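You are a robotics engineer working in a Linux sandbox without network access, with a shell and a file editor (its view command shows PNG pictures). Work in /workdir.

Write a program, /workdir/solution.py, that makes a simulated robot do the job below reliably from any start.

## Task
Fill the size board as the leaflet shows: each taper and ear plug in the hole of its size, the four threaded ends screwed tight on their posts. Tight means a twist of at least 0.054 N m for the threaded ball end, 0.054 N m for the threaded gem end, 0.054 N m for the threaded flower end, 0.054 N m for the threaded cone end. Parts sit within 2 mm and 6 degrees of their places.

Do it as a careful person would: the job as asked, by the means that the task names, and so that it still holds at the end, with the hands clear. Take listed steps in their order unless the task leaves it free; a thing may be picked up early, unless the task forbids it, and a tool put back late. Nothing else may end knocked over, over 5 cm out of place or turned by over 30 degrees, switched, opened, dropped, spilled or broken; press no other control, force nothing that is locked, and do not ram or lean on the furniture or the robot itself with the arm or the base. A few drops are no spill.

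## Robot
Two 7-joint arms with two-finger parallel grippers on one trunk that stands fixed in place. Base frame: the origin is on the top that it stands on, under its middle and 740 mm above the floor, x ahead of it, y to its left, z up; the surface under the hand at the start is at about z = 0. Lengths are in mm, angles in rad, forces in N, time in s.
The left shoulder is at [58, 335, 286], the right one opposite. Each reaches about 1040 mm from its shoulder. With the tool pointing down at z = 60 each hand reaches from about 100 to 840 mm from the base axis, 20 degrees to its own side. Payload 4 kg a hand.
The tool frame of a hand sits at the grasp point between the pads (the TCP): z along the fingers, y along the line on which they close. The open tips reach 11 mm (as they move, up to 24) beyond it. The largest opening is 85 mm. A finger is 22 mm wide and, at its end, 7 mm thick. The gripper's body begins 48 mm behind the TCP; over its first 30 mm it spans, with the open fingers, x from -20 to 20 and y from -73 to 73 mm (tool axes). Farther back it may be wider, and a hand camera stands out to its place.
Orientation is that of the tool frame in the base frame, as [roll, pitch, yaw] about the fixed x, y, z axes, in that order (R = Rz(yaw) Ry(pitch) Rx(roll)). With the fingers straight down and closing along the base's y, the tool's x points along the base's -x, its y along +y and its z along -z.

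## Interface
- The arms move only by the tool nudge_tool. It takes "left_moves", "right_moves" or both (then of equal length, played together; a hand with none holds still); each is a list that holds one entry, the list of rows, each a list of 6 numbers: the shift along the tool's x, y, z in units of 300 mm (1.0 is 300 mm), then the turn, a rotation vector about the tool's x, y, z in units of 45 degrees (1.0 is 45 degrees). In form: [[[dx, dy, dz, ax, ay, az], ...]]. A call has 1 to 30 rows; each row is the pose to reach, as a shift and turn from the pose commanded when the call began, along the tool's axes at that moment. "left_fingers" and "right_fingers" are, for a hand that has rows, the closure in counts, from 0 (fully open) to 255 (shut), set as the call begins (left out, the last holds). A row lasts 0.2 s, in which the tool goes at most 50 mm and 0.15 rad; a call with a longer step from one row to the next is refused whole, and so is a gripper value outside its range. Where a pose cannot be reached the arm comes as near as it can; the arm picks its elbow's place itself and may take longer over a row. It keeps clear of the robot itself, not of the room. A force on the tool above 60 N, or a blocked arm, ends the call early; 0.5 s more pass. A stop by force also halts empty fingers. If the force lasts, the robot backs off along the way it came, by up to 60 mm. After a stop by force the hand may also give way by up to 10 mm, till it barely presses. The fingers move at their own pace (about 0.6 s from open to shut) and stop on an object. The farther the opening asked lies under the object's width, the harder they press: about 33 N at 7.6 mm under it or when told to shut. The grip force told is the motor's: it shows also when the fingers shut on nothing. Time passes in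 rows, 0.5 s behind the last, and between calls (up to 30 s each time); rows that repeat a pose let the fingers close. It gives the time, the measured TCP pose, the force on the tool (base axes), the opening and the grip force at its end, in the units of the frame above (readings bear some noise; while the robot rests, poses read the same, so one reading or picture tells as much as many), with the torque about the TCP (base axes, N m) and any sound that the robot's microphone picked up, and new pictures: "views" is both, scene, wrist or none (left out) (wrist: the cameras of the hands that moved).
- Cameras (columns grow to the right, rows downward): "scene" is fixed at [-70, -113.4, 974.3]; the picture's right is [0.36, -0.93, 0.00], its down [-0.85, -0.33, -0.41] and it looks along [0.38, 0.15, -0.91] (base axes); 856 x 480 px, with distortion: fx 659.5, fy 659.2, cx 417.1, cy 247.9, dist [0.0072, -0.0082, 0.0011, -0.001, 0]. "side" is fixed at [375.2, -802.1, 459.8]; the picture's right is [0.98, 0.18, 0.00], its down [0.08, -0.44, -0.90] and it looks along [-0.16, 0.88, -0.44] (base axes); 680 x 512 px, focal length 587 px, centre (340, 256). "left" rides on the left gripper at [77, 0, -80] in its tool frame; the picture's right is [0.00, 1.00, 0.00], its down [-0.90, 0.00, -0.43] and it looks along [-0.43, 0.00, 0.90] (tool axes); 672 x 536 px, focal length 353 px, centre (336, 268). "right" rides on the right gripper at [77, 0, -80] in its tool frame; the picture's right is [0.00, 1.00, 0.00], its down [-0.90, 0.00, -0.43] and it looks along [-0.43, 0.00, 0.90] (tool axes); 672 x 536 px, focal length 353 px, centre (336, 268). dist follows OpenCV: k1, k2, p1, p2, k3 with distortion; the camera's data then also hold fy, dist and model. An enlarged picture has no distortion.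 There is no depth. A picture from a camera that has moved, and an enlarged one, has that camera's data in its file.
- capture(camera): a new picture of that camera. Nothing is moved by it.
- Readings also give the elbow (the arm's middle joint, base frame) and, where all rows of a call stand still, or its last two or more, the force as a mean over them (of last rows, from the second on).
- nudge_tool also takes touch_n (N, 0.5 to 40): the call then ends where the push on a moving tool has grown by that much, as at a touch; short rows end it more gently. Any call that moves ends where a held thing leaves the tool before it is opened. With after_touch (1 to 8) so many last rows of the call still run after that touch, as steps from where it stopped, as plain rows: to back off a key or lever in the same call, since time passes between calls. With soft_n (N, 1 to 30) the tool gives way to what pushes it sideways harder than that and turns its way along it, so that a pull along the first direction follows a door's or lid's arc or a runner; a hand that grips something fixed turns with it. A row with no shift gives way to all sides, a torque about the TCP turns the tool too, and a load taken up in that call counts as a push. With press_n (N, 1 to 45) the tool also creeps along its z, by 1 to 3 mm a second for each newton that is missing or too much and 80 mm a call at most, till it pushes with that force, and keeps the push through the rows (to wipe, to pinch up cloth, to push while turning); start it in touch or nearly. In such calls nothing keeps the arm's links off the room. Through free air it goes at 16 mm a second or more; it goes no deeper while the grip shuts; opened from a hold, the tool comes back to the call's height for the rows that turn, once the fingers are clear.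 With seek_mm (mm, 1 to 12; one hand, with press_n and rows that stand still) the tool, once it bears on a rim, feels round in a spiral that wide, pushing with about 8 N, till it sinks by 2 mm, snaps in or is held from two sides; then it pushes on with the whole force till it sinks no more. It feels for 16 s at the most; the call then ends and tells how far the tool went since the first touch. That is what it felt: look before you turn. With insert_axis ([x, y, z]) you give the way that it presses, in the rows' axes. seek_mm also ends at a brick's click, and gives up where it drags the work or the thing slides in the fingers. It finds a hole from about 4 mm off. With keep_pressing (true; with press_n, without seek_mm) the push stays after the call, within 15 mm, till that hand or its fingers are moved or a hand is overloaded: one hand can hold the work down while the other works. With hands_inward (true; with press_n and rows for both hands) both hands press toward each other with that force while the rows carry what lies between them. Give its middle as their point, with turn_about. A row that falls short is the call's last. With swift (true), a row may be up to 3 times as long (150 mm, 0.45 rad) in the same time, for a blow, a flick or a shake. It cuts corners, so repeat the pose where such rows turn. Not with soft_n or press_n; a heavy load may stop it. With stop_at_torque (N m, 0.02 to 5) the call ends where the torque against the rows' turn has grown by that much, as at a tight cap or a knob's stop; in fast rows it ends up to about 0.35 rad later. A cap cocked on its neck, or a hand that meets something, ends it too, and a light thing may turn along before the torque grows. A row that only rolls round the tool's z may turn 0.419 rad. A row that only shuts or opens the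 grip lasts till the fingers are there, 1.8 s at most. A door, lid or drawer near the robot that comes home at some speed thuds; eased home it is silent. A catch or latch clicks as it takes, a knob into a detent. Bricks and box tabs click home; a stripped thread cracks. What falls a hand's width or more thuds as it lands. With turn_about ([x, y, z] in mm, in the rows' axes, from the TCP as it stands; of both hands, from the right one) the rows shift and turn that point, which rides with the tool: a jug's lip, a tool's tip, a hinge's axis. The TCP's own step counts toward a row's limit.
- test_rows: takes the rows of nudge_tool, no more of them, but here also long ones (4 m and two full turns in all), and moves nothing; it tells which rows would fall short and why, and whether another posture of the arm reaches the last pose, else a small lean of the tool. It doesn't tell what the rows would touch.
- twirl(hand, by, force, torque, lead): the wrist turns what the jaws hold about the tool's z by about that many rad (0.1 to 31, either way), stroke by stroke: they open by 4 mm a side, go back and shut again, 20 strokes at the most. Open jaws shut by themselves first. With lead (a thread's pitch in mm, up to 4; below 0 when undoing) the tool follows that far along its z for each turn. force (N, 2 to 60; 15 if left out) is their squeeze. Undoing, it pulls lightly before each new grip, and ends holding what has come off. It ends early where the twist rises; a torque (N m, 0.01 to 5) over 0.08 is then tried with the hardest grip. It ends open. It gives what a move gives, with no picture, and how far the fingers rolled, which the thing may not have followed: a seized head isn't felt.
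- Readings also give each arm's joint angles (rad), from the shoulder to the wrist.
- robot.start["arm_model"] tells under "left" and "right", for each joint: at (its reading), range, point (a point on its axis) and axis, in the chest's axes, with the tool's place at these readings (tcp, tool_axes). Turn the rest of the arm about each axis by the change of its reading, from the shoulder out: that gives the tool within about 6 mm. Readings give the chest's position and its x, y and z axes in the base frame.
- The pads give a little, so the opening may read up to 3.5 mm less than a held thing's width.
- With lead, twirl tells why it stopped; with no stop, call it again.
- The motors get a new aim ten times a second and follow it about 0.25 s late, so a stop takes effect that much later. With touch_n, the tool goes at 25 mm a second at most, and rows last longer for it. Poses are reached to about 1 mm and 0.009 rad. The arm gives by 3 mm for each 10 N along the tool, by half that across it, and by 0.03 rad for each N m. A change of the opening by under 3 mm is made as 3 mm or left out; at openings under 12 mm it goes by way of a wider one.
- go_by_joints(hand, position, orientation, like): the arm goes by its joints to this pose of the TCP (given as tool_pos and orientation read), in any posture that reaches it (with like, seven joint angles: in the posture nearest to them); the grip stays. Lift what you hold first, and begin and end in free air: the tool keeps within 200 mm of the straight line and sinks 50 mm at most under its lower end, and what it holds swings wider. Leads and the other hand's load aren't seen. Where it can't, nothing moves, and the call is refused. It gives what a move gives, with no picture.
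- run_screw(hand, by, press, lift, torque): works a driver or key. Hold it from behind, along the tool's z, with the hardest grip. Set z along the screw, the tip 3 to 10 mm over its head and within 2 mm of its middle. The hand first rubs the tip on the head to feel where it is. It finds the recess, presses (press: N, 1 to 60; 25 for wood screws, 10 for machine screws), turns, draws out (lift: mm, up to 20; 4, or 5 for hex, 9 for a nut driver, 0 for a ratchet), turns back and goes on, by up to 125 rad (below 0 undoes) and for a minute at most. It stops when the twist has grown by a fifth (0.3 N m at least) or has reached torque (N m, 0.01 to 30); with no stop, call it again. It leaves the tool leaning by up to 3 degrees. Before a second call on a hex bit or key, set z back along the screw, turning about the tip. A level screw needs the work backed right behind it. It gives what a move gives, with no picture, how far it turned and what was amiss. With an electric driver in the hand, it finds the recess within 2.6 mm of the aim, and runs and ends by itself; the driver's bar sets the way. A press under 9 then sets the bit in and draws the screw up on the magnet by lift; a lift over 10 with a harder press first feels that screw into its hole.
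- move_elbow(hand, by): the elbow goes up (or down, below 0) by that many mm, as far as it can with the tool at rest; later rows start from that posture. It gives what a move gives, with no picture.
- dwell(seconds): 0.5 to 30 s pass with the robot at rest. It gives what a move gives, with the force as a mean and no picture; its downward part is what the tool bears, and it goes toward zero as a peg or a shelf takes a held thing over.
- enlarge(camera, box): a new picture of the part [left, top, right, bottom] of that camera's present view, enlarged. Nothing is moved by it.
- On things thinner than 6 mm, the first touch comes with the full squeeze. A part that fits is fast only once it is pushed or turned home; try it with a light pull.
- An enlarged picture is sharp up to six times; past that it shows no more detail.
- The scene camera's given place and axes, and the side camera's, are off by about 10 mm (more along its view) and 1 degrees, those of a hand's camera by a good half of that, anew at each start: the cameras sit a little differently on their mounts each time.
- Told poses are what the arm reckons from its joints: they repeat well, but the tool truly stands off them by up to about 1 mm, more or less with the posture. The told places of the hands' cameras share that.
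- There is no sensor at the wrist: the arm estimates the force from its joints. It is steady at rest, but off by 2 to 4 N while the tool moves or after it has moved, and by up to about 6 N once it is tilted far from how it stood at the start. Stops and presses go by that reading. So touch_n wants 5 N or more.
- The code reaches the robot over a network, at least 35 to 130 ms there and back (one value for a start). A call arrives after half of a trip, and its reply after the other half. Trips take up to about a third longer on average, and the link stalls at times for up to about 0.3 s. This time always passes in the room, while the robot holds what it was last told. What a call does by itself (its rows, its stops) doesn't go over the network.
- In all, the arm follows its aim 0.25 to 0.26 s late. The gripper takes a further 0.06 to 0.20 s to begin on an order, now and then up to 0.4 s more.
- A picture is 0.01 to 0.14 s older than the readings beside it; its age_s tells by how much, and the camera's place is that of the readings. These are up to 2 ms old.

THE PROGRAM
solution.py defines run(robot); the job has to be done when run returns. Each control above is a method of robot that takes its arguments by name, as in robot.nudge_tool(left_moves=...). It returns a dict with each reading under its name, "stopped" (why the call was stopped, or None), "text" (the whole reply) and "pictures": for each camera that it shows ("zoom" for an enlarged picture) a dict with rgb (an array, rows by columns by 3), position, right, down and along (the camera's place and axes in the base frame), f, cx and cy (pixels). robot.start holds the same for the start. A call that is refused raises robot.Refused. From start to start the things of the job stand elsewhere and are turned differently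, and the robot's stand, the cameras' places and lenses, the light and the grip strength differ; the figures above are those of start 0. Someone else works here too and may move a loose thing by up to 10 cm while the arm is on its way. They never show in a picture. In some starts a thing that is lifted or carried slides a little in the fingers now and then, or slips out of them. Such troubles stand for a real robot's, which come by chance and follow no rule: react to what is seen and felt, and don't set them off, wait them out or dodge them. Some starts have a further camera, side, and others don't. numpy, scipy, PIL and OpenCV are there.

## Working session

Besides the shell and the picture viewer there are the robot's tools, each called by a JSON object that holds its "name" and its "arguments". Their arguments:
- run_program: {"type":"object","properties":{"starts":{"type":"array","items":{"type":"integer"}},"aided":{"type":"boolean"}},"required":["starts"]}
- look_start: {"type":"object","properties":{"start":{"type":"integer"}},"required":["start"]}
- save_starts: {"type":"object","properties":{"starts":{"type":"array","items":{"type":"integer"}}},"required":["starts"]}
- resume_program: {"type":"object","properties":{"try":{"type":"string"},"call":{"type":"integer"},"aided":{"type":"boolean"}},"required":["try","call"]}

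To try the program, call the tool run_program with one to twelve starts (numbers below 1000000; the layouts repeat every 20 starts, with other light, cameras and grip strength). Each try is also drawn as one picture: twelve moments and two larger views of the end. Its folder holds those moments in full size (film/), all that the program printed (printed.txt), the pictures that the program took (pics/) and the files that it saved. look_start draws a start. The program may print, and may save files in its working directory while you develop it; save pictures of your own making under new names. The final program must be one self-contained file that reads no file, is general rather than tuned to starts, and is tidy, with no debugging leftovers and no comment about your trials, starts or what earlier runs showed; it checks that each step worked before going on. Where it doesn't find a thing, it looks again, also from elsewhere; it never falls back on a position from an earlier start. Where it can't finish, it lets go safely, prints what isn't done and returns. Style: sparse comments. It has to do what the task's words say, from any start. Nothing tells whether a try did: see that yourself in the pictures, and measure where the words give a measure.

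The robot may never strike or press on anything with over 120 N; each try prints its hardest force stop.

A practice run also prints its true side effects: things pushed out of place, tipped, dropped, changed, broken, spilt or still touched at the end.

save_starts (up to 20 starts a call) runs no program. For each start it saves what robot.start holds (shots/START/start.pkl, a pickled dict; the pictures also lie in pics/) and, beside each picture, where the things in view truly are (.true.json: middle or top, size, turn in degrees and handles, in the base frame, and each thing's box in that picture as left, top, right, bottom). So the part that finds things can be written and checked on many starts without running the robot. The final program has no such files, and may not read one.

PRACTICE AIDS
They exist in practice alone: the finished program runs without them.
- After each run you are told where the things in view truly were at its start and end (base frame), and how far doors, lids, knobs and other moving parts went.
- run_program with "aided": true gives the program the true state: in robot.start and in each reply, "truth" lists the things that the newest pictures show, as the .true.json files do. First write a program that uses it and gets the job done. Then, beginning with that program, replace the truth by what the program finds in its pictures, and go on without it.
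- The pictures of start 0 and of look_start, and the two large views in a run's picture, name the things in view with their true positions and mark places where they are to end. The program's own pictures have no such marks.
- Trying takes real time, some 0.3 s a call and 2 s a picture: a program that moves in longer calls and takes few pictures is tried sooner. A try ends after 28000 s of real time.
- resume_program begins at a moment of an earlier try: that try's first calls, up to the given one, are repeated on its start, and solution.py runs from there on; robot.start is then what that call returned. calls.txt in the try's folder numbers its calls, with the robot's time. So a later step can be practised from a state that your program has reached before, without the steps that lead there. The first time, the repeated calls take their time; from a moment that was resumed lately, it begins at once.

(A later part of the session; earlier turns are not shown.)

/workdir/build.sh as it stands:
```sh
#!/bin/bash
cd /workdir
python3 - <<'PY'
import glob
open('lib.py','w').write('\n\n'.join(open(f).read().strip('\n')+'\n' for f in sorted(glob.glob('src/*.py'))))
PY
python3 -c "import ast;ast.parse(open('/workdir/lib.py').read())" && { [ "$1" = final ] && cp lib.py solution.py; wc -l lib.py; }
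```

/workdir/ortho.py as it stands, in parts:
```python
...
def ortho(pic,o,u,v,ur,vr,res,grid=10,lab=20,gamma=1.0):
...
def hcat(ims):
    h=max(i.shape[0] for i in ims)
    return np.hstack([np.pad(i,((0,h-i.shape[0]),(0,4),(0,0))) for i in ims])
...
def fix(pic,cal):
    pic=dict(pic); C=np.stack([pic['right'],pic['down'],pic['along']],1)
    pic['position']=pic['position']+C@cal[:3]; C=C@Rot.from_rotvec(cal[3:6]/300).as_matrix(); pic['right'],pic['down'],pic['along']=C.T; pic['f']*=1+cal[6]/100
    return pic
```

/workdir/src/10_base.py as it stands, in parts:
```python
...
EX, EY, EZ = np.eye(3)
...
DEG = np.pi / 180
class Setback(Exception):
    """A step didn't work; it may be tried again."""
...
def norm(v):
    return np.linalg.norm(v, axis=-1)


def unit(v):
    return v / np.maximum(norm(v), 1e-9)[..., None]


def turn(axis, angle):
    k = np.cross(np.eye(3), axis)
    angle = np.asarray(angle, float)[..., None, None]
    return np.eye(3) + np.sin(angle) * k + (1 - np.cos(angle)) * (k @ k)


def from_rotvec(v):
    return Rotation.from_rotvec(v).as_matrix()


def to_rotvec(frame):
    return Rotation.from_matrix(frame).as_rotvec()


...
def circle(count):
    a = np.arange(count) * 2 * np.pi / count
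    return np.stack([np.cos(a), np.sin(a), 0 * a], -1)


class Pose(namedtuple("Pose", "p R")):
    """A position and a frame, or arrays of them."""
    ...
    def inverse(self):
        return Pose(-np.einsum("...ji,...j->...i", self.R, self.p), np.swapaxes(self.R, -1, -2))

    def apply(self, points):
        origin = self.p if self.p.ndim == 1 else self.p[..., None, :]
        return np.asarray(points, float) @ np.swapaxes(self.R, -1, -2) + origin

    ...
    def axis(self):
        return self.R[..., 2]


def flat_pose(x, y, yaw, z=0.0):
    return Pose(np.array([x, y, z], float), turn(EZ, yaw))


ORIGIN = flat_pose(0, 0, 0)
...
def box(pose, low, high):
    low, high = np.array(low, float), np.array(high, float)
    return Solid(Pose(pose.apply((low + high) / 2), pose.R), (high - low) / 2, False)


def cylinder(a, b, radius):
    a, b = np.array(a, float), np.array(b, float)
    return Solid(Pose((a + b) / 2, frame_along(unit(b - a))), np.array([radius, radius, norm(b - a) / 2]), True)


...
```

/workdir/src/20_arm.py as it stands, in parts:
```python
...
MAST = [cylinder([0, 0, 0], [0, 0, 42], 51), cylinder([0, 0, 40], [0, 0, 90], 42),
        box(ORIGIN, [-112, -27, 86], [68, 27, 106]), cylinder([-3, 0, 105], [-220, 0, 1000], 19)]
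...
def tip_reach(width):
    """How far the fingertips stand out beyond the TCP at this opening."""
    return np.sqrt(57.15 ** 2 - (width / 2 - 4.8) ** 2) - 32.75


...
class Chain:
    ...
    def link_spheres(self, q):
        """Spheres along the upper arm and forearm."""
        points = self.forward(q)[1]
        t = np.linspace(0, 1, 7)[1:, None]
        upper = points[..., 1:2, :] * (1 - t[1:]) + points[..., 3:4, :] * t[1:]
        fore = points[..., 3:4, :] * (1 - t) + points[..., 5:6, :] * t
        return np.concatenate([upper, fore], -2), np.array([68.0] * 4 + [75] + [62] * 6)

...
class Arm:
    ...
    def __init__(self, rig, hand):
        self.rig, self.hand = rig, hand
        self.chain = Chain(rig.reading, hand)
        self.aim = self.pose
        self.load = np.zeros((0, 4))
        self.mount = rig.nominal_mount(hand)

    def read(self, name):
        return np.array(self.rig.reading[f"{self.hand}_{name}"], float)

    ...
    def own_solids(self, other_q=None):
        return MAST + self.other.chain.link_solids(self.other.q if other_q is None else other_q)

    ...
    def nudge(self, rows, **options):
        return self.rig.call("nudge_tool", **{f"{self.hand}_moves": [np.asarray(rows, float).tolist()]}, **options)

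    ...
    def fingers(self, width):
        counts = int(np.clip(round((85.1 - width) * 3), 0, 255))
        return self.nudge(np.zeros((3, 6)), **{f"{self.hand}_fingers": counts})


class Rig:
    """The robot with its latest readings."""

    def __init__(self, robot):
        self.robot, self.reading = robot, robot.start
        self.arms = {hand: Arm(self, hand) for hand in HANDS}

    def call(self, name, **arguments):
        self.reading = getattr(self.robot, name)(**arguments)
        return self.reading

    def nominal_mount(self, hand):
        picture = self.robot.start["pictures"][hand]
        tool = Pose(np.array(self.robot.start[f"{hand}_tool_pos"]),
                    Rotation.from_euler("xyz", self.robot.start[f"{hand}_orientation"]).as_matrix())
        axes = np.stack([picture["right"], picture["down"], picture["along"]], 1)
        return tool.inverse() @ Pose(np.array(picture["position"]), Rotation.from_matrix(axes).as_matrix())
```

View /workdir/tmp/m.png

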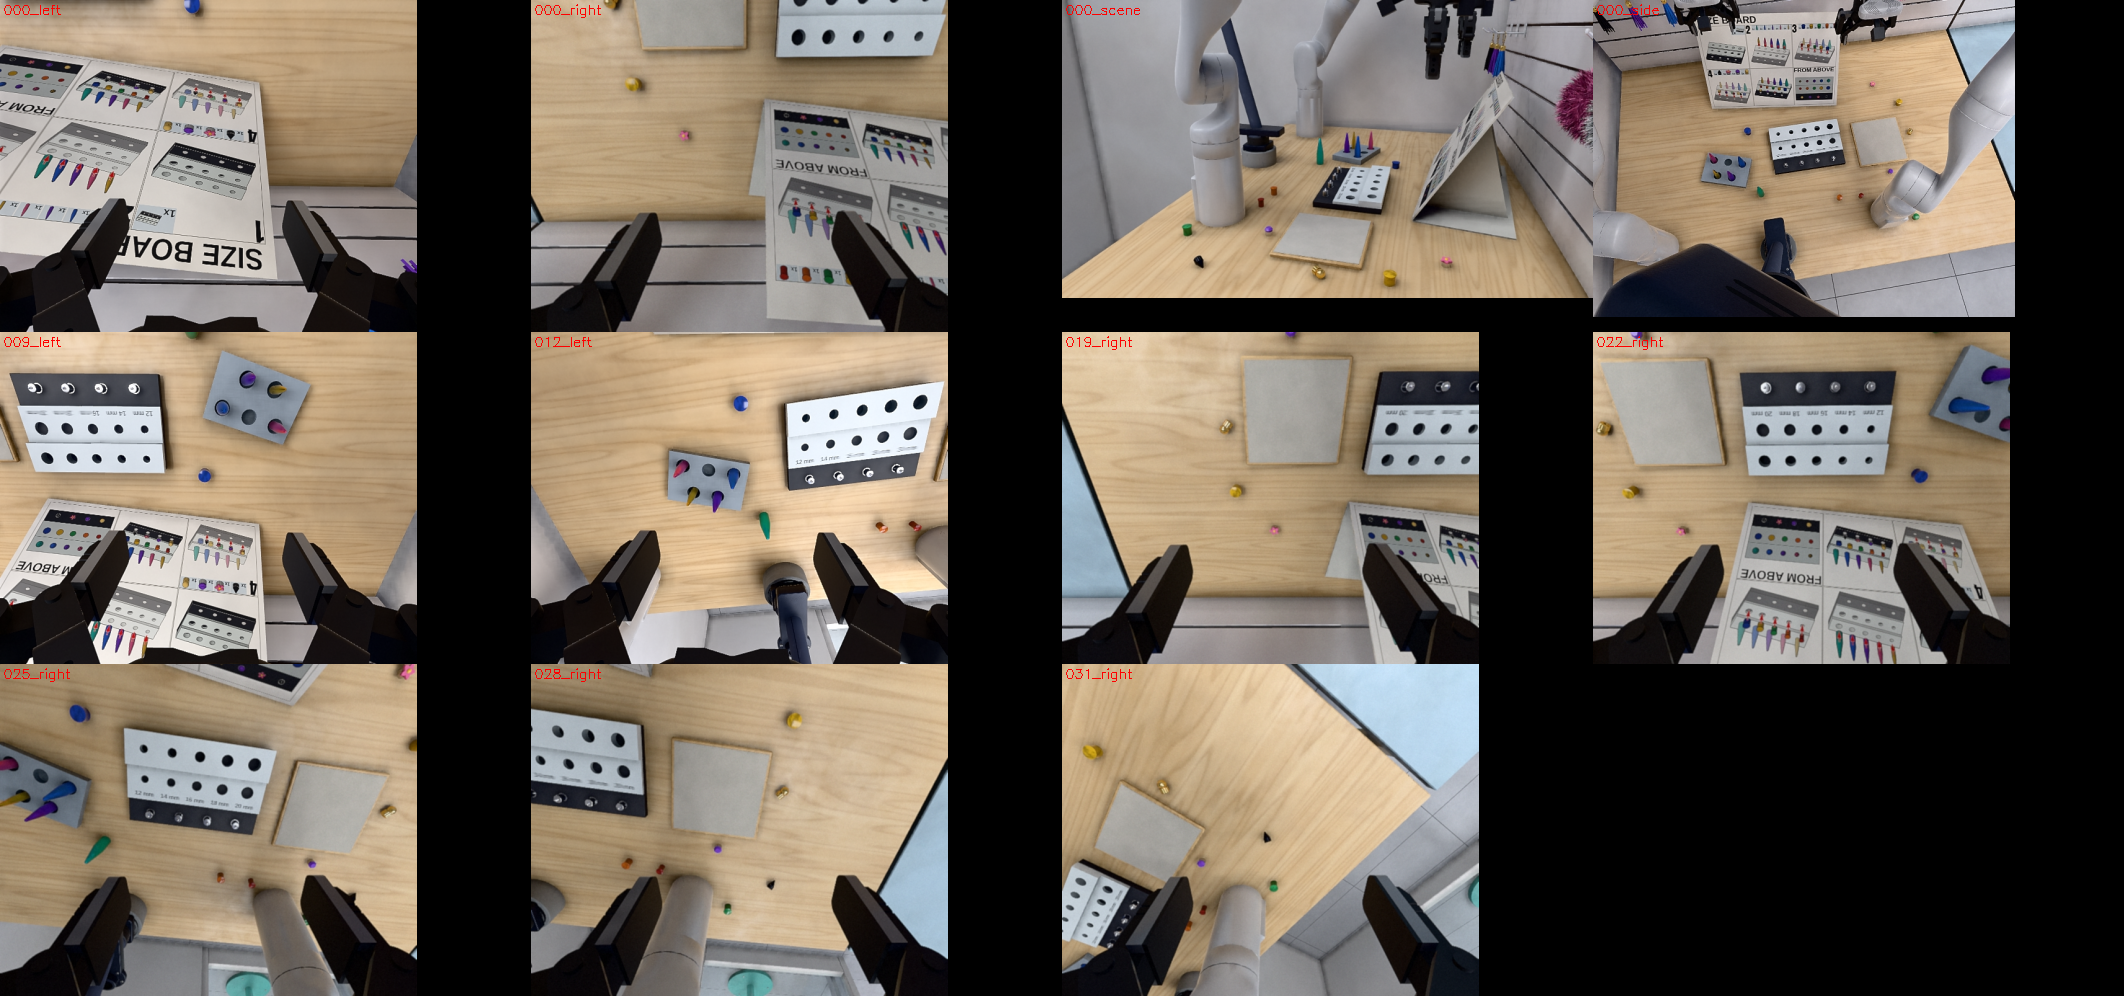

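```bash
cd /workdir; cat > tmp/o.py <<'E'
import sys,pickle; sys.path.insert(0,'/workdir')
from ortho import *
out,truth,m=pickle.load(open('runs/007_start6/survey.pkl','rb'))
def mode(rgb):
    x=np.log(cv2.GaussianBlur(rgb,(0,0),1.5).astype(float)+4).reshape(-1,3); c=np.stack([x[:,0]-x[:,1],x[:,2]-x[:,1]],1)
    ok=(c[:,0]-c[:,1]>0.3)&(x[:,1]>4.3); w=np.median(c[ok],0)
    near=np.linalg.norm(c-w,axis=1)<0.15
    return w.round(3),np.percentile(c[near]-w,[5,95],axis=0).round(2).T.tolist(),np.exp(np.median(x[near,1])).round(),(np.percentile(rgb.reshape(-1,3),99,axis=0))
for h,P,pic,t in out: print(h,mode(pic['rgb']))
for s in range(20):
    st=pickle.load(open(f'shots/{s}/start.pkl','rb'))
    print(s,[(mode(st['pictures'][c]['rgb'])[0].tolist(),mode(st['pictures'][c]['rgb'])[2]) for c in ('left','right')])
L=pickle.load(open('/workdir/runs/005_start0/log.pkl','rb'))
for tag,c,r,last in L[:9]:
    for k,p in r['pictures'].items(): print(tag,c,k,mode(p['rgb']))
print([t for t in out[3][3] if 'board' in t['name'] or 'rack' in t['name'] or 'pad' in t['name']], {t['name'] for o in out for t in o[3]})
E
python3 tmp/o.py; sed -n 1,60p tmp/ba.py
```

```text
left (array([ 0.16, -0.25]), [[-0.04, 0.04], [-0.04, 0.09]], np.float64(165.0), array([242., 238., 240.]))
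left (array([ 0.156, -0.242]), [[-0.04, 0.03], [-0.04, 0.08]], np.float64(179.0), array([254., 248., 255.]))
right (array([ 0.145, -0.25 ]), [[-0.04, 0.03], [-0.05, 0.07]], np.float64(170.0), array([229., 205., 207.]))
right (array([ 0.148, -0.258]), [[-0.04, 0.04], [-0.06, 0.09]], np.float64(146.0), array([209., 196., 204.]))
right (array([ 0.141, -0.241]), [[-0.03, 0.03], [-0.06, 0.07]], np.float64(146.0), array([214., 201., 209.]))
right (array([ 0.137, -0.224]), [[-0.03, 0.03], [-0.07, 0.06]], np.float64(176.0), array([220., 197., 215.]))
right (array([ 0.142, -0.244]), [[-0.03, 0.02], [-0.05, 0.06]], np.float64(181.0), array([236., 223., 245.]))
0 [([0.196, -0.327], np.float64(126.0)), ([0.191, -0.315], np.float64(157.0))]
1 [([0.178, -0.283], np.float64(141.0)), ([0.179, -0.271], np.float64(180.0))]
2 [([0.153, -0.335], np.float64(125.0)), ([0.147, -0.294], np.float64(149.0))]
3 [([0.154, -0.296], np.float64(181.0)), ([0.089, -0.257], np.float64(130.0))]
4 [([0.132, -0.263], np.float64(147.0)), ([0.159, -0.264], np.float64(172.0))]
5 [([0.208, -0.339], np.float64(136.0)), ([0.229, -0.347], np.float64(182.0))]
6 [([0.163, -0.254], np.float64(160.0)), ([0.143, -0.246], np.float64(156.0))]
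7 [([0.162, -0.252], np.float64(139.0)), ([0.159, -0.253], np.float64(164.0))]
8 [([0.207, -0.3], np.float64(160.0)), ([0.206, -0.321], np.float64(135.0))]
9 [([0.184, -0.305], np.float64(181.0)), ([0.204, -0.317], np.float64(169.0))]
10 [([0.156, -0.319], np.float64(156.0)), ([0.137, -0.302], np.float64(193.0))]
11 [([0.178, -0.333], np.float64(142.0)), ([0.16, -0.289], np.float64(166.0))]
12 [([0.164, -0.3], np.float64(161.0)), ([0.172, -0.314], np.float64(167.0))]
13 [([0.143, -0.233], np.float64(140.0)), ([0.137, -0.239], np.float64(158.0))]
14 [([0.193, -0.329], np.float64(153.0)), ([0.151, -0.282], np.float64(151.0))]
15 [([0.178, -0.324], np.float64(181.0)), ([0.118, -0.298], np.float64(179.0))]
16 [([0.193, -0.35], np.float64(181.0)), ([0.132, -0.347], np.float64(226.0))]
17 [([0.192, -0.369], np.float64(168.0)), ([0.191, -0.383], np.float64(198.0))]
18 [([0.152, -0.259], np.float64(170.0)), ([0.125, -0.277], np.float64(151.0))]
19 [([0.19, -0.307], np.float64(171.0)), ([0.2, -0.32], np.float64(147.0))]
taper left zoom (array([ 0.188, -0.308]), [[-0.02, 0.03], [-0.06, 0.04]], np.float64(148.0), array([188., 158., 120.]))
taper over left zoom (array([ 0.191, -0.32 ]), [[-0.02, 0.06], [-0.06, 0.1]], np.float64(123.0), array([175., 174., 174.]))
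 scene scene (array([ 0.254, -0.373]), [[-0.03, 0.04], [-0.1, 0.06]], np.float64(131.0), array([204., 181., 176.]))
plug right zoom (array([ 0.201, -0.334]), [[-0.02, 0.06], [-0.04, 0.03]], np.float64(157.0), array([198., 179., 168.]))
plug over right zoom (array([ 0.3  , -0.135]), [[-0.12, 0.11], [-0.1, 0.14]], np.float64(14.0), array([154., 154., 151.]))
 scene scene (array([ 0.257, -0.382]), [[-0.03, 0.03], [-0.09, 0.07]], np.float64(124.0), array([204., 186., 181.]))
gem right zoom (array([ 0.194, -0.321]), [[-0.01, 0.1], [-0.1, 0.09]], np.float64(33.0), array([224., 226., 224.]))
gem over right zoom (array([ 0.178, -0.199]), [[-0.07, 0.11], [-0.12, 0.12]], np.float64(42.0), array([222., 222., 220.]))
 scene scene (array([ 0.256, -0.381]), [[-0.03, 0.03], [-0.09, 0.07]], np.float64(123.0), array([204., 186., 180.]))
[{'name': 'size board', 'centre': [305.0, -130.0, 14.0], 'size': [224.0, 150.0, 28.0], 'yaw': -90.0, 'tilt': 0, 'foot_top_z': [0.0, 28.0]}] {'threaded gem end', 'threaded cone end', 'threaded ball end', 'stretching taper', 'stone ear plug', 'felt jewellery pad', 'size board', 'taper rack', 'suede tassel', 'leaflet', 'threaded flower end'}
import pickle,cv2,numpy as np,sys
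sys.path.insert(0,'/workdir')
from ortho import *
from devlib import *
from scipy.optimize import least_squares
from scipy.ndimage import map_coordinates, gaussian_filter
np.set_printoptions(precision=2,suppress=True,linewidth=160)
L=[l for l in pickle.load(open('runs/004_start0/log.pkl','rb')) if l[0]=='board']
V=[]
for tag,c,r,last in L:
    pic=r['pictures']['zoom']; p=np.array(r.get(c+'_tool_pos',last[c+'_tool_pos'])); R=rpy(r.get(c+'_orientation',last[c+'_orientation']))
    C=np.stack([pic['right'],pic['down'],pic['along']],1)
    g=cv2.cvtColor(pic['rgb'],cv2.COLOR_RGB2GRAY).astype(float)
    V.append(dict(h=c,pic=pic,g=gaussian_filter(g,0.7),C=C,o=pic['position']))
print(L[0][2].keys()); print(R.T@(pic['position']-p),R.T@C)
def pr(v,cal,P):
    C=v['C']@Rot.from_rotvec(cal[3:6]/300).as_matrix(); o=v['o']+v['C']@cal[:3]
    d=(P-o)@C; return np.array([v['pic']['cx'],v['pic']['cy']])+v['pic']['f']*(1+cal[6]/100)*d[...,:2]/d[...,2:]
H=np.array([[x,20+y,z,r] for x,z in((306,28),(259,19)) for y,r in zip((84,42,0,-42,-84),(6.3,7.3,8.3,9.3,10.3))],float)
cal={'left':np.zeros(7),'right':np.zeros(7)}
# coarse: blobs
obs=[]
for vi,v in enumerate(V):
    g=v['g']; bg=cv2.morphologyEx(g.astype(np.uint8),cv2.MORPH_CLOSE,np.ones((61,61)))
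    n,lab,st,ce=cv2.connectedComponentsWithStats(((g<0.72*bg)&(bg>90)).astype(np.uint8))
    ok=[k for k in range(1,n) if st[k,4]>200 and st[k,4]>0.6*st[k,2]*st[k,3] and st[k,2]<80 and st[k,3]<80]
    u=pr(v,cal[v['h']],H[:,:3])
    for j in range(10):
        d=np.linalg.norm(ce[ok]+0.5-u[j],axis=1)
        if d.min()<30: obs.append((vi,j,ce[ok][d.argmin()]+0.5))
def unpack(x): return {'left':x[:7],'right':x[7:14]},x[14:].reshape(10,4)
def f(x):
    c,Hh=unpack(x); return np.r_[np.concatenate([pr(V[vi],c[V[vi]['h']],Hh[j,:3])-u for vi,j,u in obs]),x[[6,13]]*10]
x=least_squares(f,np.r_[np.zeros(14),H.ravel()],loss='soft_l1').x
x[17::4]=H[:,3]; print(unpack(x))
th=np.linspace(0,2*np.pi,48,endpoint=False); ring=np.stack([np.cos(th),np.sin(th),0*th],1)
def edges(v,c,Hh,rng):
    u=pr(v,c,Hh[:,None,:3]+Hh[:,None,3:]*ring); t=np.roll(u,-1,1)-np.roll(u,1,1); n=unit(t[...,::-1]*[1,-1]); n*=np.sign((n*(u-u.mean(1,keepdims=True))).sum(-1))[...,None]
    s=np.arange(-rng,rng+.01,0.25); q=u[...,None,:]+s[:,None]*n[...,None,:]-0.5
    I=map_coordinates(v['g'],[q[...,1],q[...,0]],order=1); D=I[...,4:]-I[...,:-4]; k=D.argmax(-1)
    w=np.maximum(D-0.6*D.max(-1,keepdims=True),0); off=(w*s[2:-2]).sum(-1)/(w.sum(-1)+1e-9)
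    return u+off[...,None]*n,n,(D.max(-1)>6)&(I[...,-1]>70)
for rng in (5,3,3):
    c,Hh=unpack(x); E=[edges(v,c[v['h']],Hh,rng) for v in V]
    def f(x,split=False):
        c,Hh=unpack(x); o=[(((pr(v,c[v['h']],Hh[:,None,:3]+Hh[:,None,3:]*ring)-e)*n).sum(-1))[ok] for v,(e,n,ok) in zip(V,E)]
        return o if split else np.concatenate(o)
    x=least_squares(f,x,loss='soft_l1').x
c,Hh=unpack(x); print(c); print(Hh); print([round(float(np.sqrt((o**2).mean())),2) for o in f(x,True)])
# per view board shift
for v,(e,n,ok) in zip(V,E):
    g=lambda t:(((pr(v,c[v['h']],Hh[:,None,:3]+t[:3]+np.cross(t[3:]/1000,Hh[:,None,:3]-[280,20,24])+Hh[:,None,3:]*ring)-e)*n).sum(-1))[ok]
    s=least_squares(g,np.zeros(6),loss='soft_l1'); print(v['h'],s.x,ok.sum(),np.sqrt((s.fun**2).mean()).round(2))
pickle.dump((c,Hh),open('tmp/cal0.pkl','wb'))
```

```bash
cd /workdir; cat > tmp/o.py <<'E'
import sys,pickle; sys.path.insert(0,'/workdir')
from ortho import *
out,truth,m=pickle.load(open('runs/007_start6/survey.pkl','rb'))
print({t['name']:t for o in out for t in o[3] if any(k in t['name'] for k in('rack','pad','leaflet'))})
c,Hh=pickle.load(open('tmp/cal0.pkl','rb'))
L=[l for l in pickle.load(open('runs/004_start0/log.pkl','rb')) if l[0]=='board']
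print([l[1] for l in L]); print(Hh.round(2))
ims=[]
for k,z in ((-1,28),(-1,14),(-3,20),(-3,14)):
    pic=fix(L[k][2]['pictures']['zoom'],c[L[k][1]]); print(pic['position'])
    ims.append(ortho(pic,[255,20,z],[1,0,0],[0,1,0],(-90,90),(-125,125),2.6,10,20))
cv2.imwrite('tmp/m.png',hcat(ims))
E
python3 tmp/o.py
```

```text
{'taper rack': {'name': 'taper rack', 'centre': [267.0, 129.0, 8.0], 'size': [140.0, 94.0, 16.0], 'yaw': -107.0, 'tilt': 0, 'foot_top_z': [0.0, 16.0]}, 'leaflet': {'name': 'leaflet', 'centre': [564.0, -60.0, 133.0], 'size': [420.0, 193.0, 265.0], 'yaw': -97.0, 'tilt': 0, 'foot_top_z': [0.0, 265.0]}, 'felt jewellery pad': {'name': 'felt jewellery pad', 'centre': [290.0, -365.0, 5.0], 'size': [160.0, 160.0, 9.0], 'yaw': -90.0, 'tilt': 0, 'foot_top_z': [0.0, 9.0]}}
['right', 'right', 'right', 'right', 'right', 'right', 'right', 'right', 'right', 'right', 'right', 'right']
[[305.79 102.8   27.82   6.14]
 [305.76  60.7   27.88   7.14]
 [305.72  18.59  27.97   8.13]
 [305.67 -23.52  28.03   9.13]
 [305.63 -65.64  28.09  10.13]
 [258.63 102.76  19.65   6.27]
 [258.56  60.6   19.75   7.23]
 [258.54  18.5   19.78   8.22]
 [258.51 -23.6   19.81   9.25]
 [258.46 -65.72  19.8   10.26]]
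[258.08665629  16.85560733 235.67467459]
[258.08665629  16.85560733 235.67467459]
[349.27792179   9.92096639 213.9329353 ]
[349.27792179   9.92096639 213.9329353 ]
```

View /workdir/tmp/m.png

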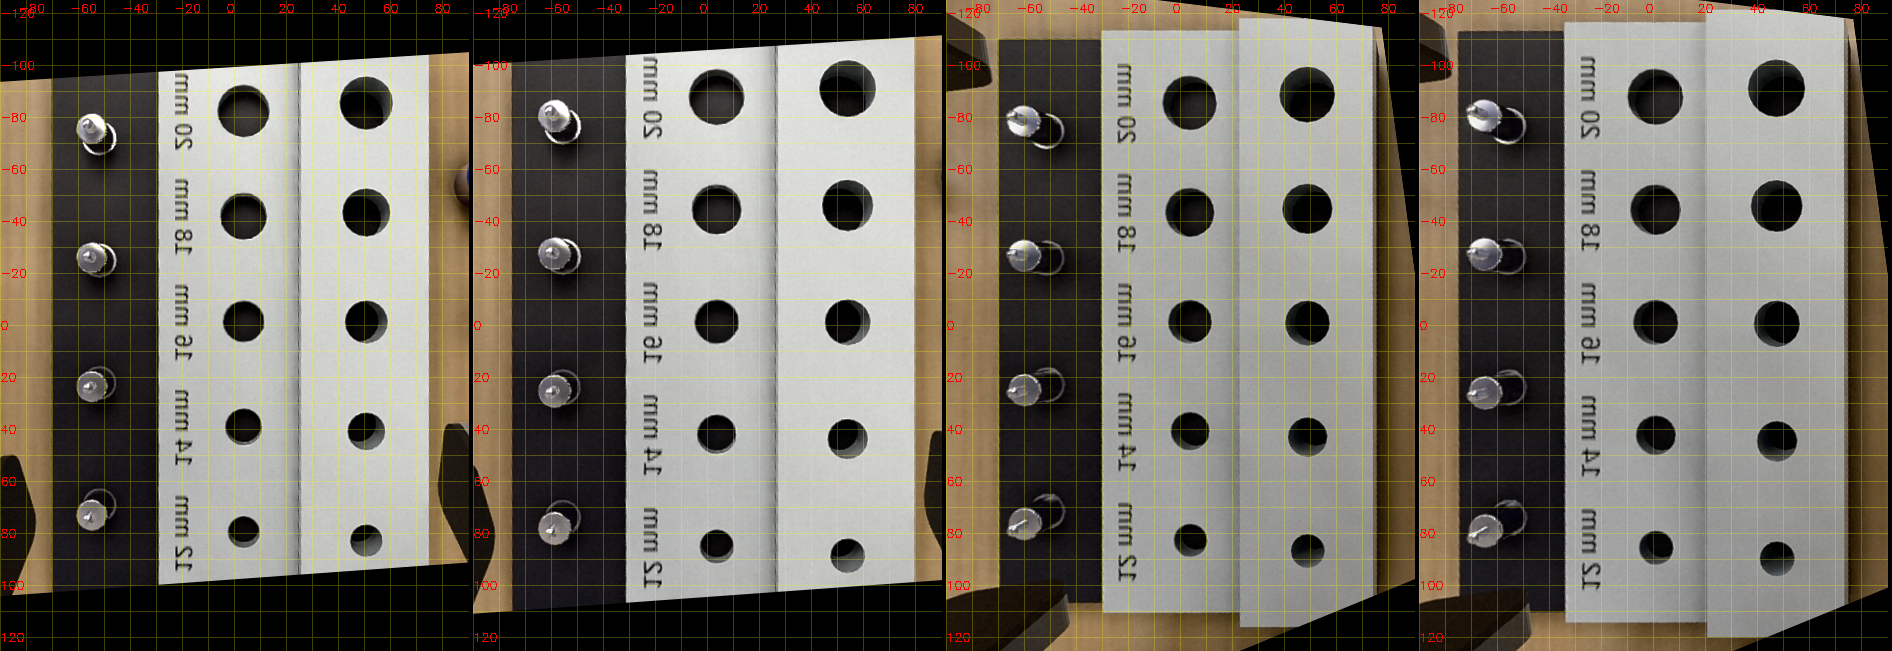

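```bash
cd /workdir; cat > src/30_parts.py <<'E'
# ---------------------------------------------------------------- the board and its parts

BOARD_HALF_WIDTH = 112.0
BOARD_STEPS = [(-75, 75, 14), (-31, 75, 20), (27, 75, 28)]  # from x, to x, top; x runs from the posts to the tapers
HOLE_FLOOR, POST_TOP, STUD_TOP = 14.0, 26.0, 32.0
RACK = (47, 70, 16)  # half sides, top
RACK_FLOOR = 4.0
PAD = (80, 80, 9)
LEAFLET = (210, 193, 265)  # half width, depth, height


class Part:
    """A round part. Its frame lies in the middle of its foot, z along its axis.

    pieces: convex profiles as (height, radius), from the foot up; collar: whether the first is bare metal.
    waist: the heights between which it is widest, so where the pads bear. rests: the tilts at which it can lie.
    seat: where its foot belongs, in the board's frame; rim: the height at which it meets its hole or stud.
    """

    def __init__(self, name, family, colour, pieces, waist, rests, seat, rim, collar=False):
        self.name, self.family, self.colour = name, family, np.array(colour, float)
        self.pieces, self.collar = [np.array(piece, float) for piece in pieces], collar
        self.waist, self.rests = waist, np.array(rests) * DEG
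        self.seat, self.rim = np.array(seat, float), rim
        self.profile = np.vstack(self.pieces)
        self.height, self.radius = self.profile.max(0)
        self.clouds = [(circle(48) * piece[:, 1, None, None] + EZ * piece[:, :1, None]).reshape(-1, 3)
                       for piece in self.pieces]
        self.middle = self.height / 2 * EZ
        self.pose, self.done = None, False

    def sag(self, tilt):
        """How far the lowest point lies under the middle of the foot at this tilt."""
        tilt = np.asarray(tilt)[..., None]
        return (self.profile[:, 1] * np.abs(np.sin(tilt)) - self.profile[:, 0] * np.cos(tilt)).max(-1)

    def resting(self, place, tilt, heading):
        """The pose with the middle over place, lying on the level of place."""
        frame = turn(EZ, heading) @ turn(EY, tilt)
        return Pose(place - (frame @ self.middle) * [1, 1, 0] + self.sag(tilt) * EZ, frame)

    def solids(self, pose):
        return [cylinder(*pose.apply(np.outer(piece[[0, -1], 0], EZ)), piece[:, 1].max()) for piece in self.pieces]

    def spheres(self):
        heights = np.linspace(self.radius / 2, self.height - self.radius / 2, int(self.height / 8) + 2)
        return np.c_[np.outer(heights, EZ), np.full(len(heights), self.radius + 1)]


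def make_taper(size, height, colour, y):
    r = size / 2 - 0.1
    pieces = [[(0, r - 1), (1, r), (height / 2, r)],
              [(height / 2, r), (height - 1.5, 0.165 * size), (height, 0.08 * size)]]
    return Part(f"{size} mm taper", "taper", colour, pieces, (1, height / 2), [0, 90], (51, y, HOLE_FLOOR), 28.0)


def make_plug(size, colour, y):
    r = size / 2 - 0.1
    pieces = [[(0, r - 1), (1, r), (14.8, r)],
              [(14.8, r), (17.3, r + 1.1), (17.9, r + 1.1), (19.2, 0.75 * r), (20, 0.3 * r)]]
    return Part(f"{size} mm ear plug", "plug", colour, pieces, (17.3, 17.9), [0, 86, 180], (4, y, HOLE_FLOOR), 20.0)


def make_end(name, colour, collar, head, waist, rests, y, bare):
    pieces = [[(0, 6.6), (0.5, 7.05), (collar, 7.05)], head]
    return Part(f"threaded {name} end", "end", colour, pieces, waist, rests, (-55, y, POST_TOP), STUD_TOP, bare)


def leaflet_parts():
    """The parts in the leaflet's order, with the colours that it gives them."""
    sizes, rows = (12, 14, 16, 18, 20), (84, 42, 0, -42, -84)
    taper_colours = [(200, 160, 20), (200, 45, 90), (110, 30, 170), (20, 90, 190), (10, 140, 110)]
    plug_colours = [(160, 30, 25), (210, 100, 20), (30, 130, 50), (200, 160, 20), (25, 65, 170)]
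    ball = [(14.5 + 7.5 * np.sin(a), 7.5 * np.cos(a)) for a in np.linspace(-45, 85, 9) * DEG]
    flower = [(8, 8.2), (9, 9.1), (11, 9.1), (12, 8.2), (14.3, 1.5)]
    return ([make_taper(*a) for a in zip(sizes, (65, 68.3, 71.5, 74.8, 78), taper_colours, rows)]
            + [make_plug(*a) for a in zip(sizes, plug_colours, rows)]
            + [make_end("ball", (190, 150, 70), 9, ball, (14, 15), [0, 88], 75, False),
               make_end("gem", (150, 80, 210), 8.7, [(8.7, 7.7), (11.8, 7.7), (16, 4.8)], (8.7, 11.8),
                        [0, 86, 125, 180], 25, True),
               make_end("flower", (230, 120, 150), 8, flower, (9, 11), [0, 74, 162], -25, True),
               make_end("cone", (20, 20, 22), 9, [(9, 6.7), (21.7, 1.2)], (0.5, 9), [0, 90, 114], -75, False)])
E
cat > src/40_view.py <<'E'
# ---------------------------------------------------------------- pictures

class Camera:
    """A hand camera: where it sits on the tool, and how it shows the table's wood."""

    def __init__(self, picture, tool):
        axes = np.stack([picture["right"], picture["down"], picture["along"]], 1)
        self.told = tool.inverse() @ Pose(np.array(picture["position"]), Rotation.from_matrix(axes).as_matrix())
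        self.mount = self.told
        self.f, self.centre = picture["f"], np.array([picture["cx"], picture["cy"]])
        self.wood = None

    def box_around(self, point, field):
        """The part of the picture that spans so many mm at a point of the tool frame."""
        x, y, z = self.mount.inverse().apply(point)
        half = np.clip(field / 2 * self.f / z, self.centre[1] / 6, self.centre[1]) * self.centre / self.centre[1]
        middle = np.clip(self.centre + self.f * np.array([x, y]) / z, half, 2 * self.centre - half)
        return np.r_[middle - half, middle + half].tolist()


def solid_points(solid):
    steps = np.linspace(-1, 1, 9)
    rim = circle(16) if solid.round else np.array([(x, y, 0) for x in steps for y in steps])
    return solid.pose.apply((rim + steps[:, None, None] * EZ).reshape(-1, 3) * solid.half)


def sample(image, pixels):
    """Interpolates an image with channels at pixels of any shape."""
    where = [pixels[..., 1], pixels[..., 0]]
    return np.stack([map_coordinates(image[..., c], where, order=1, mode="nearest") for c in range(image.shape[2])], -1)


class View:
    """A picture of a hand camera, with the state of the robot when it was taken."""

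    def __init__(self, arm, picture):
        self.camera, self.tool, self.width = arm.camera, arm.pose, arm.width
        self.body = arm.own_solids() + [arm.chain.column]
        self.rgb = np.ascontiguousarray(picture["rgb"][..., :3], np.uint8)
        self.f, self.centre = picture["f"], np.array([picture["cx"], picture["cy"]]) - 0.5
        self.size = np.array(self.rgb.shape[1::-1])

    @property
    def eye(self):
        return self.tool @ self.camera.mount

    def project(self, points, eye=None):
        local = (eye or self.eye).inverse().apply(points)
        return self.centre + self.f * local[..., :2] / np.maximum(local[..., 2:], 1.0)

    def scale(self, point):
        """Pixels for each mm at a point."""
        return self.f / max(self.eye.inverse().apply(point)[2], 1.0)

    def on_level(self, pixel, z):
        ray = self.eye.R @ np.r_[(pixel - self.centre) / self.f, 1]
        return self.eye.p + ray * (z - self.eye.p[2]) / min(ray[2], -1e-3)

    def within(self, pixels, mask=None):
        inside = np.all((pixels >= 1) & (pixels <= self.size - 2), -1)
        if mask is None:
            return inside
        x, y = np.moveaxis(np.clip(np.rint(pixels), 0, self.size - 1).astype(int), -1, 0)
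        return inside & mask[y, x]

    def covered(self, solids):
        mask, to_eye = np.zeros(self.rgb.shape[:2], np.uint8), self.eye.inverse()
        for solid in solids:
            points = solid_points(solid)
            points = points[to_eye.apply(points)[:, 2] > 8]
            if len(points) > 2:
                cv2.fillConvexPoly(mask, cv2.convexHull(np.clip(self.project(points), -2e4, 2e4).astype(np.int32)), 1)
        return mask > 0

    def clear(self, solids=()):
        """Where neither the robot nor these solids hide the view."""
        y, tip = self.width / 2, tip_reach(self.width)
        fingers = [box(self.tool, [-21, -75, -100], [21, 75, -46])]
        for side in (1, -1):
            fingers += [box(self.tool, [-12, side * (y - 1), tip + 1], [12, side * (y + 9), tip - 38]),
                        box(self.tool, [-12, side * y, tip - 6], [12, side * (y + 15), tip - 38]),
                        box(self.tool, [-18, side * (y - 3), tip - 34], [18, side * (y + 38), -50])]
        return ~self.covered(self.body + fingers + list(solids))

    def smooth(self, sigma):
        return cv2.GaussianBlur(self.rgb.astype(np.float32), (0, 0), sigma)

    def tint(self):
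        """Log red and log blue over green, and log green."""
        logs = np.log(self.smooth(1.2) + 4)
        return logs[..., [0, 2]] - logs[..., 1:2], logs[..., 1]

    def learn_wood(self):
        tint, light = self.tint()
        warm = self.clear() & (tint[..., 0] - tint[..., 1] > 0.28) & (light > 4.2)
        self.camera.wood = np.median(tint[warm], 0)

    def surfaces(self):
        """Channels that tell wood, dark and pale surfaces apart."""
        tint, light = self.tint()
        wood = norm((tint - self.camera.wood) / [0.1, 0.13]) < 1
        level = np.median(light[wood]) if wood.any() else np.median(light)
        dark = light < level - 0.75
        return np.stack([wood & ~dark, dark, ~wood & ~dark], -1).astype(np.float32)


def edge_offsets(image, pixels, normals, reach, rising=False):
    """How far along each normal the strongest edge lies, and its strength; rising asks for dark to bright."""
    steps = np.linspace(-reach - 1, reach + 1, int(4 * (reach + 1)) + 1)
    profile = sample(image, pixels[:, None] + steps[:, None] * normals[:, None])
    change = profile[:, 4:] - profile[:, :-4]
    strength = change.mean(-1) if rising else norm(change)
    peak = (strength * (1 - 0.3 * (steps[2:-2] / reach) ** 2)).argmax(1)
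    best = strength[np.arange(len(peak)), peak]
    near = np.abs(np.arange(strength.shape[1]) - peak[:, None]) <= 4
    weights = np.maximum(strength - 0.6 * best[:, None], 0) * near + 1e-9
    return (weights * steps[2:-2]).sum(1) / weights.sum(1), best
E
cat > src/50_board.py <<'E'
# ---------------------------------------------------------------- measuring the board

def board_edges(eye, holes):
    """Points on the board's edges as seen from eye, each with the way from its dark to its bright side."""
    points, ways = [], []
    for part in holes:
        points.append(part.seat * [1, 1, 0] + part.rim * EZ + circle(32) * (part.pieces[0][-1, 1] + 0.3))
        ways.append(circle(32))
    (front, _, base), (step, _, tread), _ = BOARD_STEPS
    w = BOARD_HALF_WIDTH
    sides = [((front, 4 - w), (front, w - 4), -EX, 0, base, 1), ((step, 4 - w), (step, w - 4), -EX, base, tread, -1)]
    sides += [((front + 3, s * w), (step - 8, s * w), s * EY, 0, base, 1) for s in (1, -1)]
    for a, b, outward, low, high, sign in sides:
        z = low if (eye - np.r_[a, 0]) @ outward > 0 else high
        points.append(np.linspace(np.r_[a, z], np.r_[b, z], 48))
        ways.append(np.tile(sign * outward, (48, 1)))
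    return np.vstack(points), np.vstack(ways)


class BoardSight:
    """The board's edges in one view."""

    def __init__(self, view, holes, hiding):
        self.view, self.holes = view, holes
        self.grey = np.sqrt(view.smooth(0.9).mean(-1, keepdims=True) / 255)
        self.clear = view.clear(hiding)

    def _expected(self, board):
        points, ways = board_edges(board.inverse().apply(self.view.eye.p), self.holes)
        pixels = self.view.project(board.apply(points))
        along = self.view.project(board.apply(points + np.cross(EZ, ways))) - pixels
        normals = unit(along[:, ::-1] * [1, -1])
        normals *= np.sign(((self.view.project(board.apply(points + ways)) - pixels) * normals).sum(1))[:, None]
        return points, pixels, normals

    def best_shift(self, board, reach):
        """The shift in the picture, up to reach mm, that lays the edges best on what is seen."""
        _, pixels, normals = self._expected(board)
        reach = int(reach * self.view.scale(board.p)) + 1
        blurred = cv2.GaussianBlur(self.grey, (0, 0), 1 + reach / 15)
        slope = np.stack([cv2.Sobel(blurred, cv2.CV_32F, *d) * self.clear for d in ((1, 0), (0, 1))], -1)
        slope = np.pad(slope / (norm(slope)[..., None] + 0.05), [(reach, reach), (reach, reach), (0, 0)])
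        seen, span = self.view.within(pixels), 2 * reach + 1
        score = np.zeros((span, span))
        for (x, y), normal in zip(np.rint(pixels[seen]).astype(int), normals[seen]):
            score += slope[y:y + span, x:x + span] @ normal
        return np.array(np.unravel_index(score.argmax(), score.shape))[::-1] - reach

    def measure(self, board, reach, shift=0):
        points, pixels, normals = self._expected(board)
        seen = self.view.within(pixels + shift, self.clear)
        points, pixels, normals = points[seen], (pixels + shift)[seen], normals[seen]
        offsets, strength = edge_offsets(self.grey, pixels, normals, max(reach * self.view.scale(board.p), 2), True)
        found = strength > 0.02
        self.count = len(points)
        self.points, self.normals = points[found], normals[found]
        self.pixels = pixels[found] + offsets[found, None] * self.normals

    def misses(self, board, mount):
        """How far each measured edge lies from the model's, in mm."""
        pixels = self.view.project(board.apply(self.points), self.view.tool @ mount)
        return ((pixels - self.pixels) * self.normals).sum(1) / self.view.scale(board.p)


def fit_board(sights, board, slack, cameras=()):
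    """Refines the board's pose, and the mounts of these cameras. Also gives the share of edges that fit."""
    def unpack(x):
        mounts = {camera: camera.told @ Pose(v[:3], from_rotvec(v[3:] / 300))
                  for camera, v in zip(cameras, x[3:].reshape(-1, 6))}
        return board @ flat_pose(x[0], x[1], x[2] / 100), mounts

    def misses(x):
        pose, mounts = unpack(x)
        parts = [s.misses(pose, mounts.get(s.view.camera, s.view.camera.mount)) for s in sights]
        return np.concatenate(parts + [0.01 * x])

    x, pose = np.zeros(3 + 6 * len(cameras)), board
    for stage, reach in enumerate((3.5, 2.5, 1.5, 1.0)):
        for sight in sights:
            sight.measure(pose, reach, sight.best_shift(pose, slack) if stage == 0 else 0)
        x = least_squares(misses, x, loss="cauchy", f_scale=reach / 3).x
        pose, mounts = unpack(x)
        for camera, mount in mounts.items():
            camera.mount = mount
    good = np.sum(np.abs(misses(x)[:-len(x)]) < 0.7)
    return pose, good / max(sum(sight.count for sight in sights), 80)
E
cat > src/55_room.py <<'E'
# ---------------------------------------------------------------- the table and what stands on it

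CELL = 2.5
MAP_X, MAP_Y = np.arange(-200, 900, CELL), np.arange(-1000, 1000, CELL)
FAR = 3000


def table_map(views, z, hiding=()):
    """The shares of wood, dark and pale at each place of a level, and whether any view shows wood there."""
    grid = np.stack([*np.meshgrid(MAP_X, MAP_Y), np.full((len(MAP_Y), len(MAP_X)), z)], -1)
    total, wood = np.zeros(grid.shape, np.float32), np.zeros(grid.shape[:2], bool)
    for view in views:
        pixels = view.project(grid).astype(np.float32)
        seen = view.within(pixels, view.clear(hiding))
        surfaces = cv2.remap(view.surfaces(), pixels, None, cv2.INTER_LINEAR) * seen[..., None]
        total += surfaces
        wood |= cv2.blur(surfaces[..., 0], (3, 3)) > 0.7
    return total / np.maximum(total.sum(-1, keepdims=True), 1e-3), wood


def match_pattern(patches, yaws):
    """Where a pattern of rectangles (map, x range, y range) lies best: its pose and its mean score."""
    reach = int(max(np.hypot(np.abs(xs).max(), np.abs(ys).max()) for _, xs, ys in patches) / CELL) + 1
    offsets = np.stack(np.meshgrid(*[np.arange(-reach, reach + 1) * CELL] * 2), -1)
    best = (-np.inf, None)
    for yaw in yaws:
        x, y = np.moveaxis(offsets @ turn(EZ, yaw)[:2, :2], -1, 0)
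        score = 0
        for layer, xs, ys in patches:
            kernel = ((x >= xs[0]) & (x <= xs[1]) & (np.abs(y) >= ys[0]) & (np.abs(y) <= ys[1])).astype(np.float32)
            score += cv2.filter2D(layer.astype(np.float32), -1, kernel / kernel.sum(), borderType=cv2.BORDER_CONSTANT)
        _, top, _, (i, j) = cv2.minMaxLoc(score / len(patches))
        if top > best[0]:
            best = (top, flat_pose(MAP_X[i], MAP_Y[j], yaw))
    return best[1], best[0]


def match_turned(patches, low, high):
    pose, _ = match_pattern(patches, np.arange(low, high, 7.5) * DEG)
    return match_pattern(patches, np.arctan2(pose.R[1, 0], pose.R[0, 0]) + np.arange(-4, 5) * DEG)


def slab(pose, size, margin=0.0):
    x, y, top = size
    return box(pose, [-x - margin, -y - margin, -10], [x + margin, y + margin, top])


class Room:
    """What is known of the walls and of the things on the table."""

    def __init__(self, arms):
        links = np.vstack([p + r[:, None] for p, r in (arm.chain.link_spheres(arm.q) for arm in arms)])
        # Until the walls are seen, the arms keep to the space that they span already.
        self.back, self.left = max(arm.pose.p[0] for arm in arms) + 190, links[:, 1].max() + 30
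        self.ground = min(arm.pose.p[2] for arm in arms) - 30
        self.leaflet = self.board = self.rack = self.pad = self.wood = None
        self.parts = leaflet_parts()

    def walls(self):
        return [box(ORIGIN, [-FAR, -FAR, -200], [FAR, FAR, self.ground]),
                box(ORIGIN, [self.back - 5, -FAR, 0], [FAR, FAR, FAR]),
                box(ORIGIN, [-FAR, self.left - 5, 0], [FAR, FAR, FAR]),
                box(ORIGIN, [self.back - 105, -FAR, 225], [FAR, FAR, 420])]  # goods on the wall's hooks

    def leaflet_solids(self):
        if self.leaflet is None:
            return []
        w, depth, height = LEAFLET
        face = self.leaflet @ Pose(-5 * EX, turn(EY, 28 * DEG))
        return [box(face, [0, -w - 8, 0], [90, w + 8, height + 45]),
                box(self.leaflet, [-5, -w - 8, 0], [depth, w + 8, 8])]

    def board_solids(self):
        if self.board is None:
            return []
        w = BOARD_HALF_WIDTH
        posts = [cylinder(self.board.apply(p.seat * [1, 1, 0]), self.board.apply(p.seat + 6 * EZ), 6)
                 for p in self.parts if p.family == "end" and not p.done]
        return posts + [box(self.board, [a, -w, -10], [b, w, top]) for a, b, top in BOARD_STEPS]

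    def tray_solids(self, margin=2.0):
        return [slab(pose, size, margin) for pose, size in ((self.rack, RACK), (self.pad, PAD)) if pose is not None]

    def part_solids(self, but=None):
        return [s for p in self.parts if p is not but and p.pose is not None for s in p.solids(p.pose)]

    def solids(self, but=None):
        return self.walls() + self.leaflet_solids() + self.board_solids() + self.tray_solids() + self.part_solids(but)

    def holes(self):
        return [p for p in self.parts if p.family != "end" and not p.done]

    def map_walls(self, views):
        wood = table_map(views, 0)[1]
        _, labels, stats, _ = cv2.connectedComponentsWithStats(cv2.dilate(wood.astype(np.uint8), np.ones((15, 15))))
        self.wood = wood & (labels == 1 + stats[1:, cv2.CC_STAT_AREA].argmax())
        self.back = MAP_X[self.wood.sum(0) * CELL > 70].max()
        self.left = MAP_Y[self.wood.sum(1) * CELL > 100].max()
        self.ground = 0.0
        w = LEAFLET[0]
        patches = [(~wood, (3, 40), (0, w - 3)), (wood, (-25, -3), (0, w)), (wood, (0, 60), (w + 3, w + 25)),
                   (~wood, (3, 60), (w - 25, w - 3))]
        self.leaflet, score = match_turned(patches, -30, 31)
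        if score < 0.75:
            raise Setback("the leaflet isn't found")

    def map_board(self, views):
        (front, back, _), (step, _, z), _ = BOARD_STEPS
        shares, w = table_map(views, z, self.leaflet_solids())[0], BOARD_HALF_WIDTH
        wood, dark, pale = np.moveaxis(shares, -1, 0)
        patches = [(dark, (front + 3, step - 3), (0, w)), (pale, (step + 3, step + 25), (0, w)),
                   (pale, (step + 25, back - 3), (0, w)), (wood + pale, (front - 25, front - 5), (0, w)),
                   (wood + pale, (front, step), (w + 4, w + 24))]
        board, score = match_turned(patches, -180, 180)
        if score < 0.72:
            raise Setback("the board isn't found")
        self.board = board

    def map_trays(self, views):
        hiding = self.leaflet_solids() + self.board_solids()
        for name, (x, y, top), inset in (("pad", PAD, 6), ("rack", RACK, 0)):
            shares, wood = table_map(views, top, hiding)
            grey = 1 - shares[..., 0] - 0.5 * (shares.sum(-1) < 0.5)
            table = cv2.morphologyEx(self.wood.astype(np.uint8), cv2.MORPH_CLOSE, np.ones((75, 75)))
            x, y = x - inset, y - inset
            inside = 2 * (shares[..., 2] + 0.5 * shares[..., 1]) * table - 1
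            patches = [(inside, (-x, x), (0, y)), (inside, (-x, x), (y - 12, y)), (1 - grey, (-x, x), (y + 2, y + 14)),
                       (inside, (-x, 12 - x), (0, y)), (1 - grey, (-x - 14, -x - 2), (0, y)),
                       (inside, (x - 12, x), (0, y)), (1 - grey, (x + 2, x + 14), (0, y))]
            pose, score = match_turned(patches, -90, 90)
            setattr(self, name, pose if score > 0.55 else None)
            self.scores[name] = score
            hiding = hiding + ([slab(pose, (x, y, top))] if score > 0.55 else [])
    scores = {}
E
python3 - <<'E'
import re
s=open('/workdir/src/20_arm.py').read()
s=s.replace("        self.mount = rig.nominal_mount(hand)\n","        self.camera = Camera(rig.reading[\"pictures\"][hand], self.pose)\n        self.home = None\n")
s=s[:s.index("    def nominal_mount")].rstrip()+"\n"
s=s.replace('''        return self.nudge(np.zeros((3, 6)), **{f"{self.hand}_fingers": counts})
''','''        return self.nudge(np.zeros((3, 6)), **{f"{self.hand}_fingers": counts})

    def look(self, point=None, field=None):
        """A picture: the whole view, or so many mm of it round a point."""
        if self.rig.moving:
            self.rig.call("dwell", seconds=0.5)
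        if point is None:
            return View(self, self.rig.robot.capture(camera=self.hand)["pictures"][self.hand])
        part = self.camera.box_around(self.pose.inverse().apply(point), field)
        return View(self, self.rig.robot.enlarge(camera=self.hand, box=part)["pictures"]["zoom"])
''')
s=s.replace('''        self.robot, self.reading = robot, robot.start
''','''        self.robot, self.reading, self.moving = robot, robot.start, False
''').replace('''(**arguments)
        return self.reading''','''(**arguments)
        self.moving = name != "dwell"
        return self.reading''')
open('/workdir/src/20_arm.py','w').write(s)
s=open('/workdir/src/10_base.py').read()
s=s.replace("(high - low) / 2, False)","np.abs(high - low) / 2, False)")
open('/workdir/src/10_base.py','w').write(s)
E
./build.sh
cat > tmp/t_room.py <<'E'
import sys,pickle,time; sys.path.insert(0,'/workdir')
from lib import *
class Rb:
    def __init__(s,st): s.start=st
st=pickle.load(open('shots/6/start.pkl','rb')); rig=Rig(Rb(st))
out,truth,m=pickle.load(open('runs/007_start6/survey.pkl','rb'))
views=[]
for h,P,pic,t in out:
    v=View(rig.arms[h],pic); v.tool=P; v.body=MAST+[a.chain.column for a in rig.arms.values()]; views.append(v)
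    if v.camera.wood is None: v.learn_wood()
room=Room(rig.arms.values()); print(room.back,room.left,room.ground)
def sh(p): return None if p is None else (p.p[:2].round(1),round(np.degrees(np.arctan2(p.R[1,0],p.R[0,0])),1))
t=time.time(); room.map_walls(views); print(room.back,room.left,sh(room.leaflet),time.time()-t)
room.map_board(views); print(sh(room.board),time.time()-t)
S=[BoardSight(v,room.holes(),[]) for v in views]
b,q=fit_board(S,room.board,12,[a.camera for a in rig.arms.values()]); print(sh(b),q,time.time()-t); room.board=b
for a in rig.arms.values(): d=a.camera.told.inverse()@a.camera.mount; print(d.p.round(2),np.degrees(to_rotvec(d.R)).round(2))
room.map_walls(views); room.map_trays(views); print(room.back,room.left,sh(room.leaflet),sh(room.rack),sh(room.pad),room.scores,time.time()-t)
ims=[]
for v in views[:6]:
    im=v.rgb[...,::-1].copy()
    for m,c in ((v.clear(),(0,0,255)),(v.covered(room.leaflet_solids()),(255,0,0)),(v.covered(room.tray_solids(0)+room.board_solids()),(0,255,0))):
        cv2.drawContours(im,cv2.findContours(m.astype(np.uint8),cv2.RETR_LIST,cv2.CHAIN_APPROX_NONE)[0],-1,c,1)
    ims.append(im)
cv2.imwrite('tmp/m.png',np.vstack([np.hstack(ims[:3]),np.hstack(ims[3:])]))
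E
python3 tmp/t_room.py
```

```text
844 lib.py
727.9 412.67136520166144 279.0
702.5 465.0 (array([ 222.5, -225. ]), np.float64(-2.0)) 1.5247373580932617
(array([695. , 112.5]), np.float64(154.5)) 5.715256929397583
(array([  719.1, -2492.3]), np.float64(148.7)) 0.13525390625 6.919559478759766
[-2666.3     -8.83   -35.67] [0.58 5.02 0.65]
[-4509.83   -65.45    84.35] [ -2.13  54.14 -30.66]
305.0 997.5 (array([217.5, 197.5]), np.float64(4.5)) (array([ 40., 545.]), np.float64(3.5)) None {'pad': 0.535581111907959, 'rack': 0.664657473564148} 16.894757986068726
```

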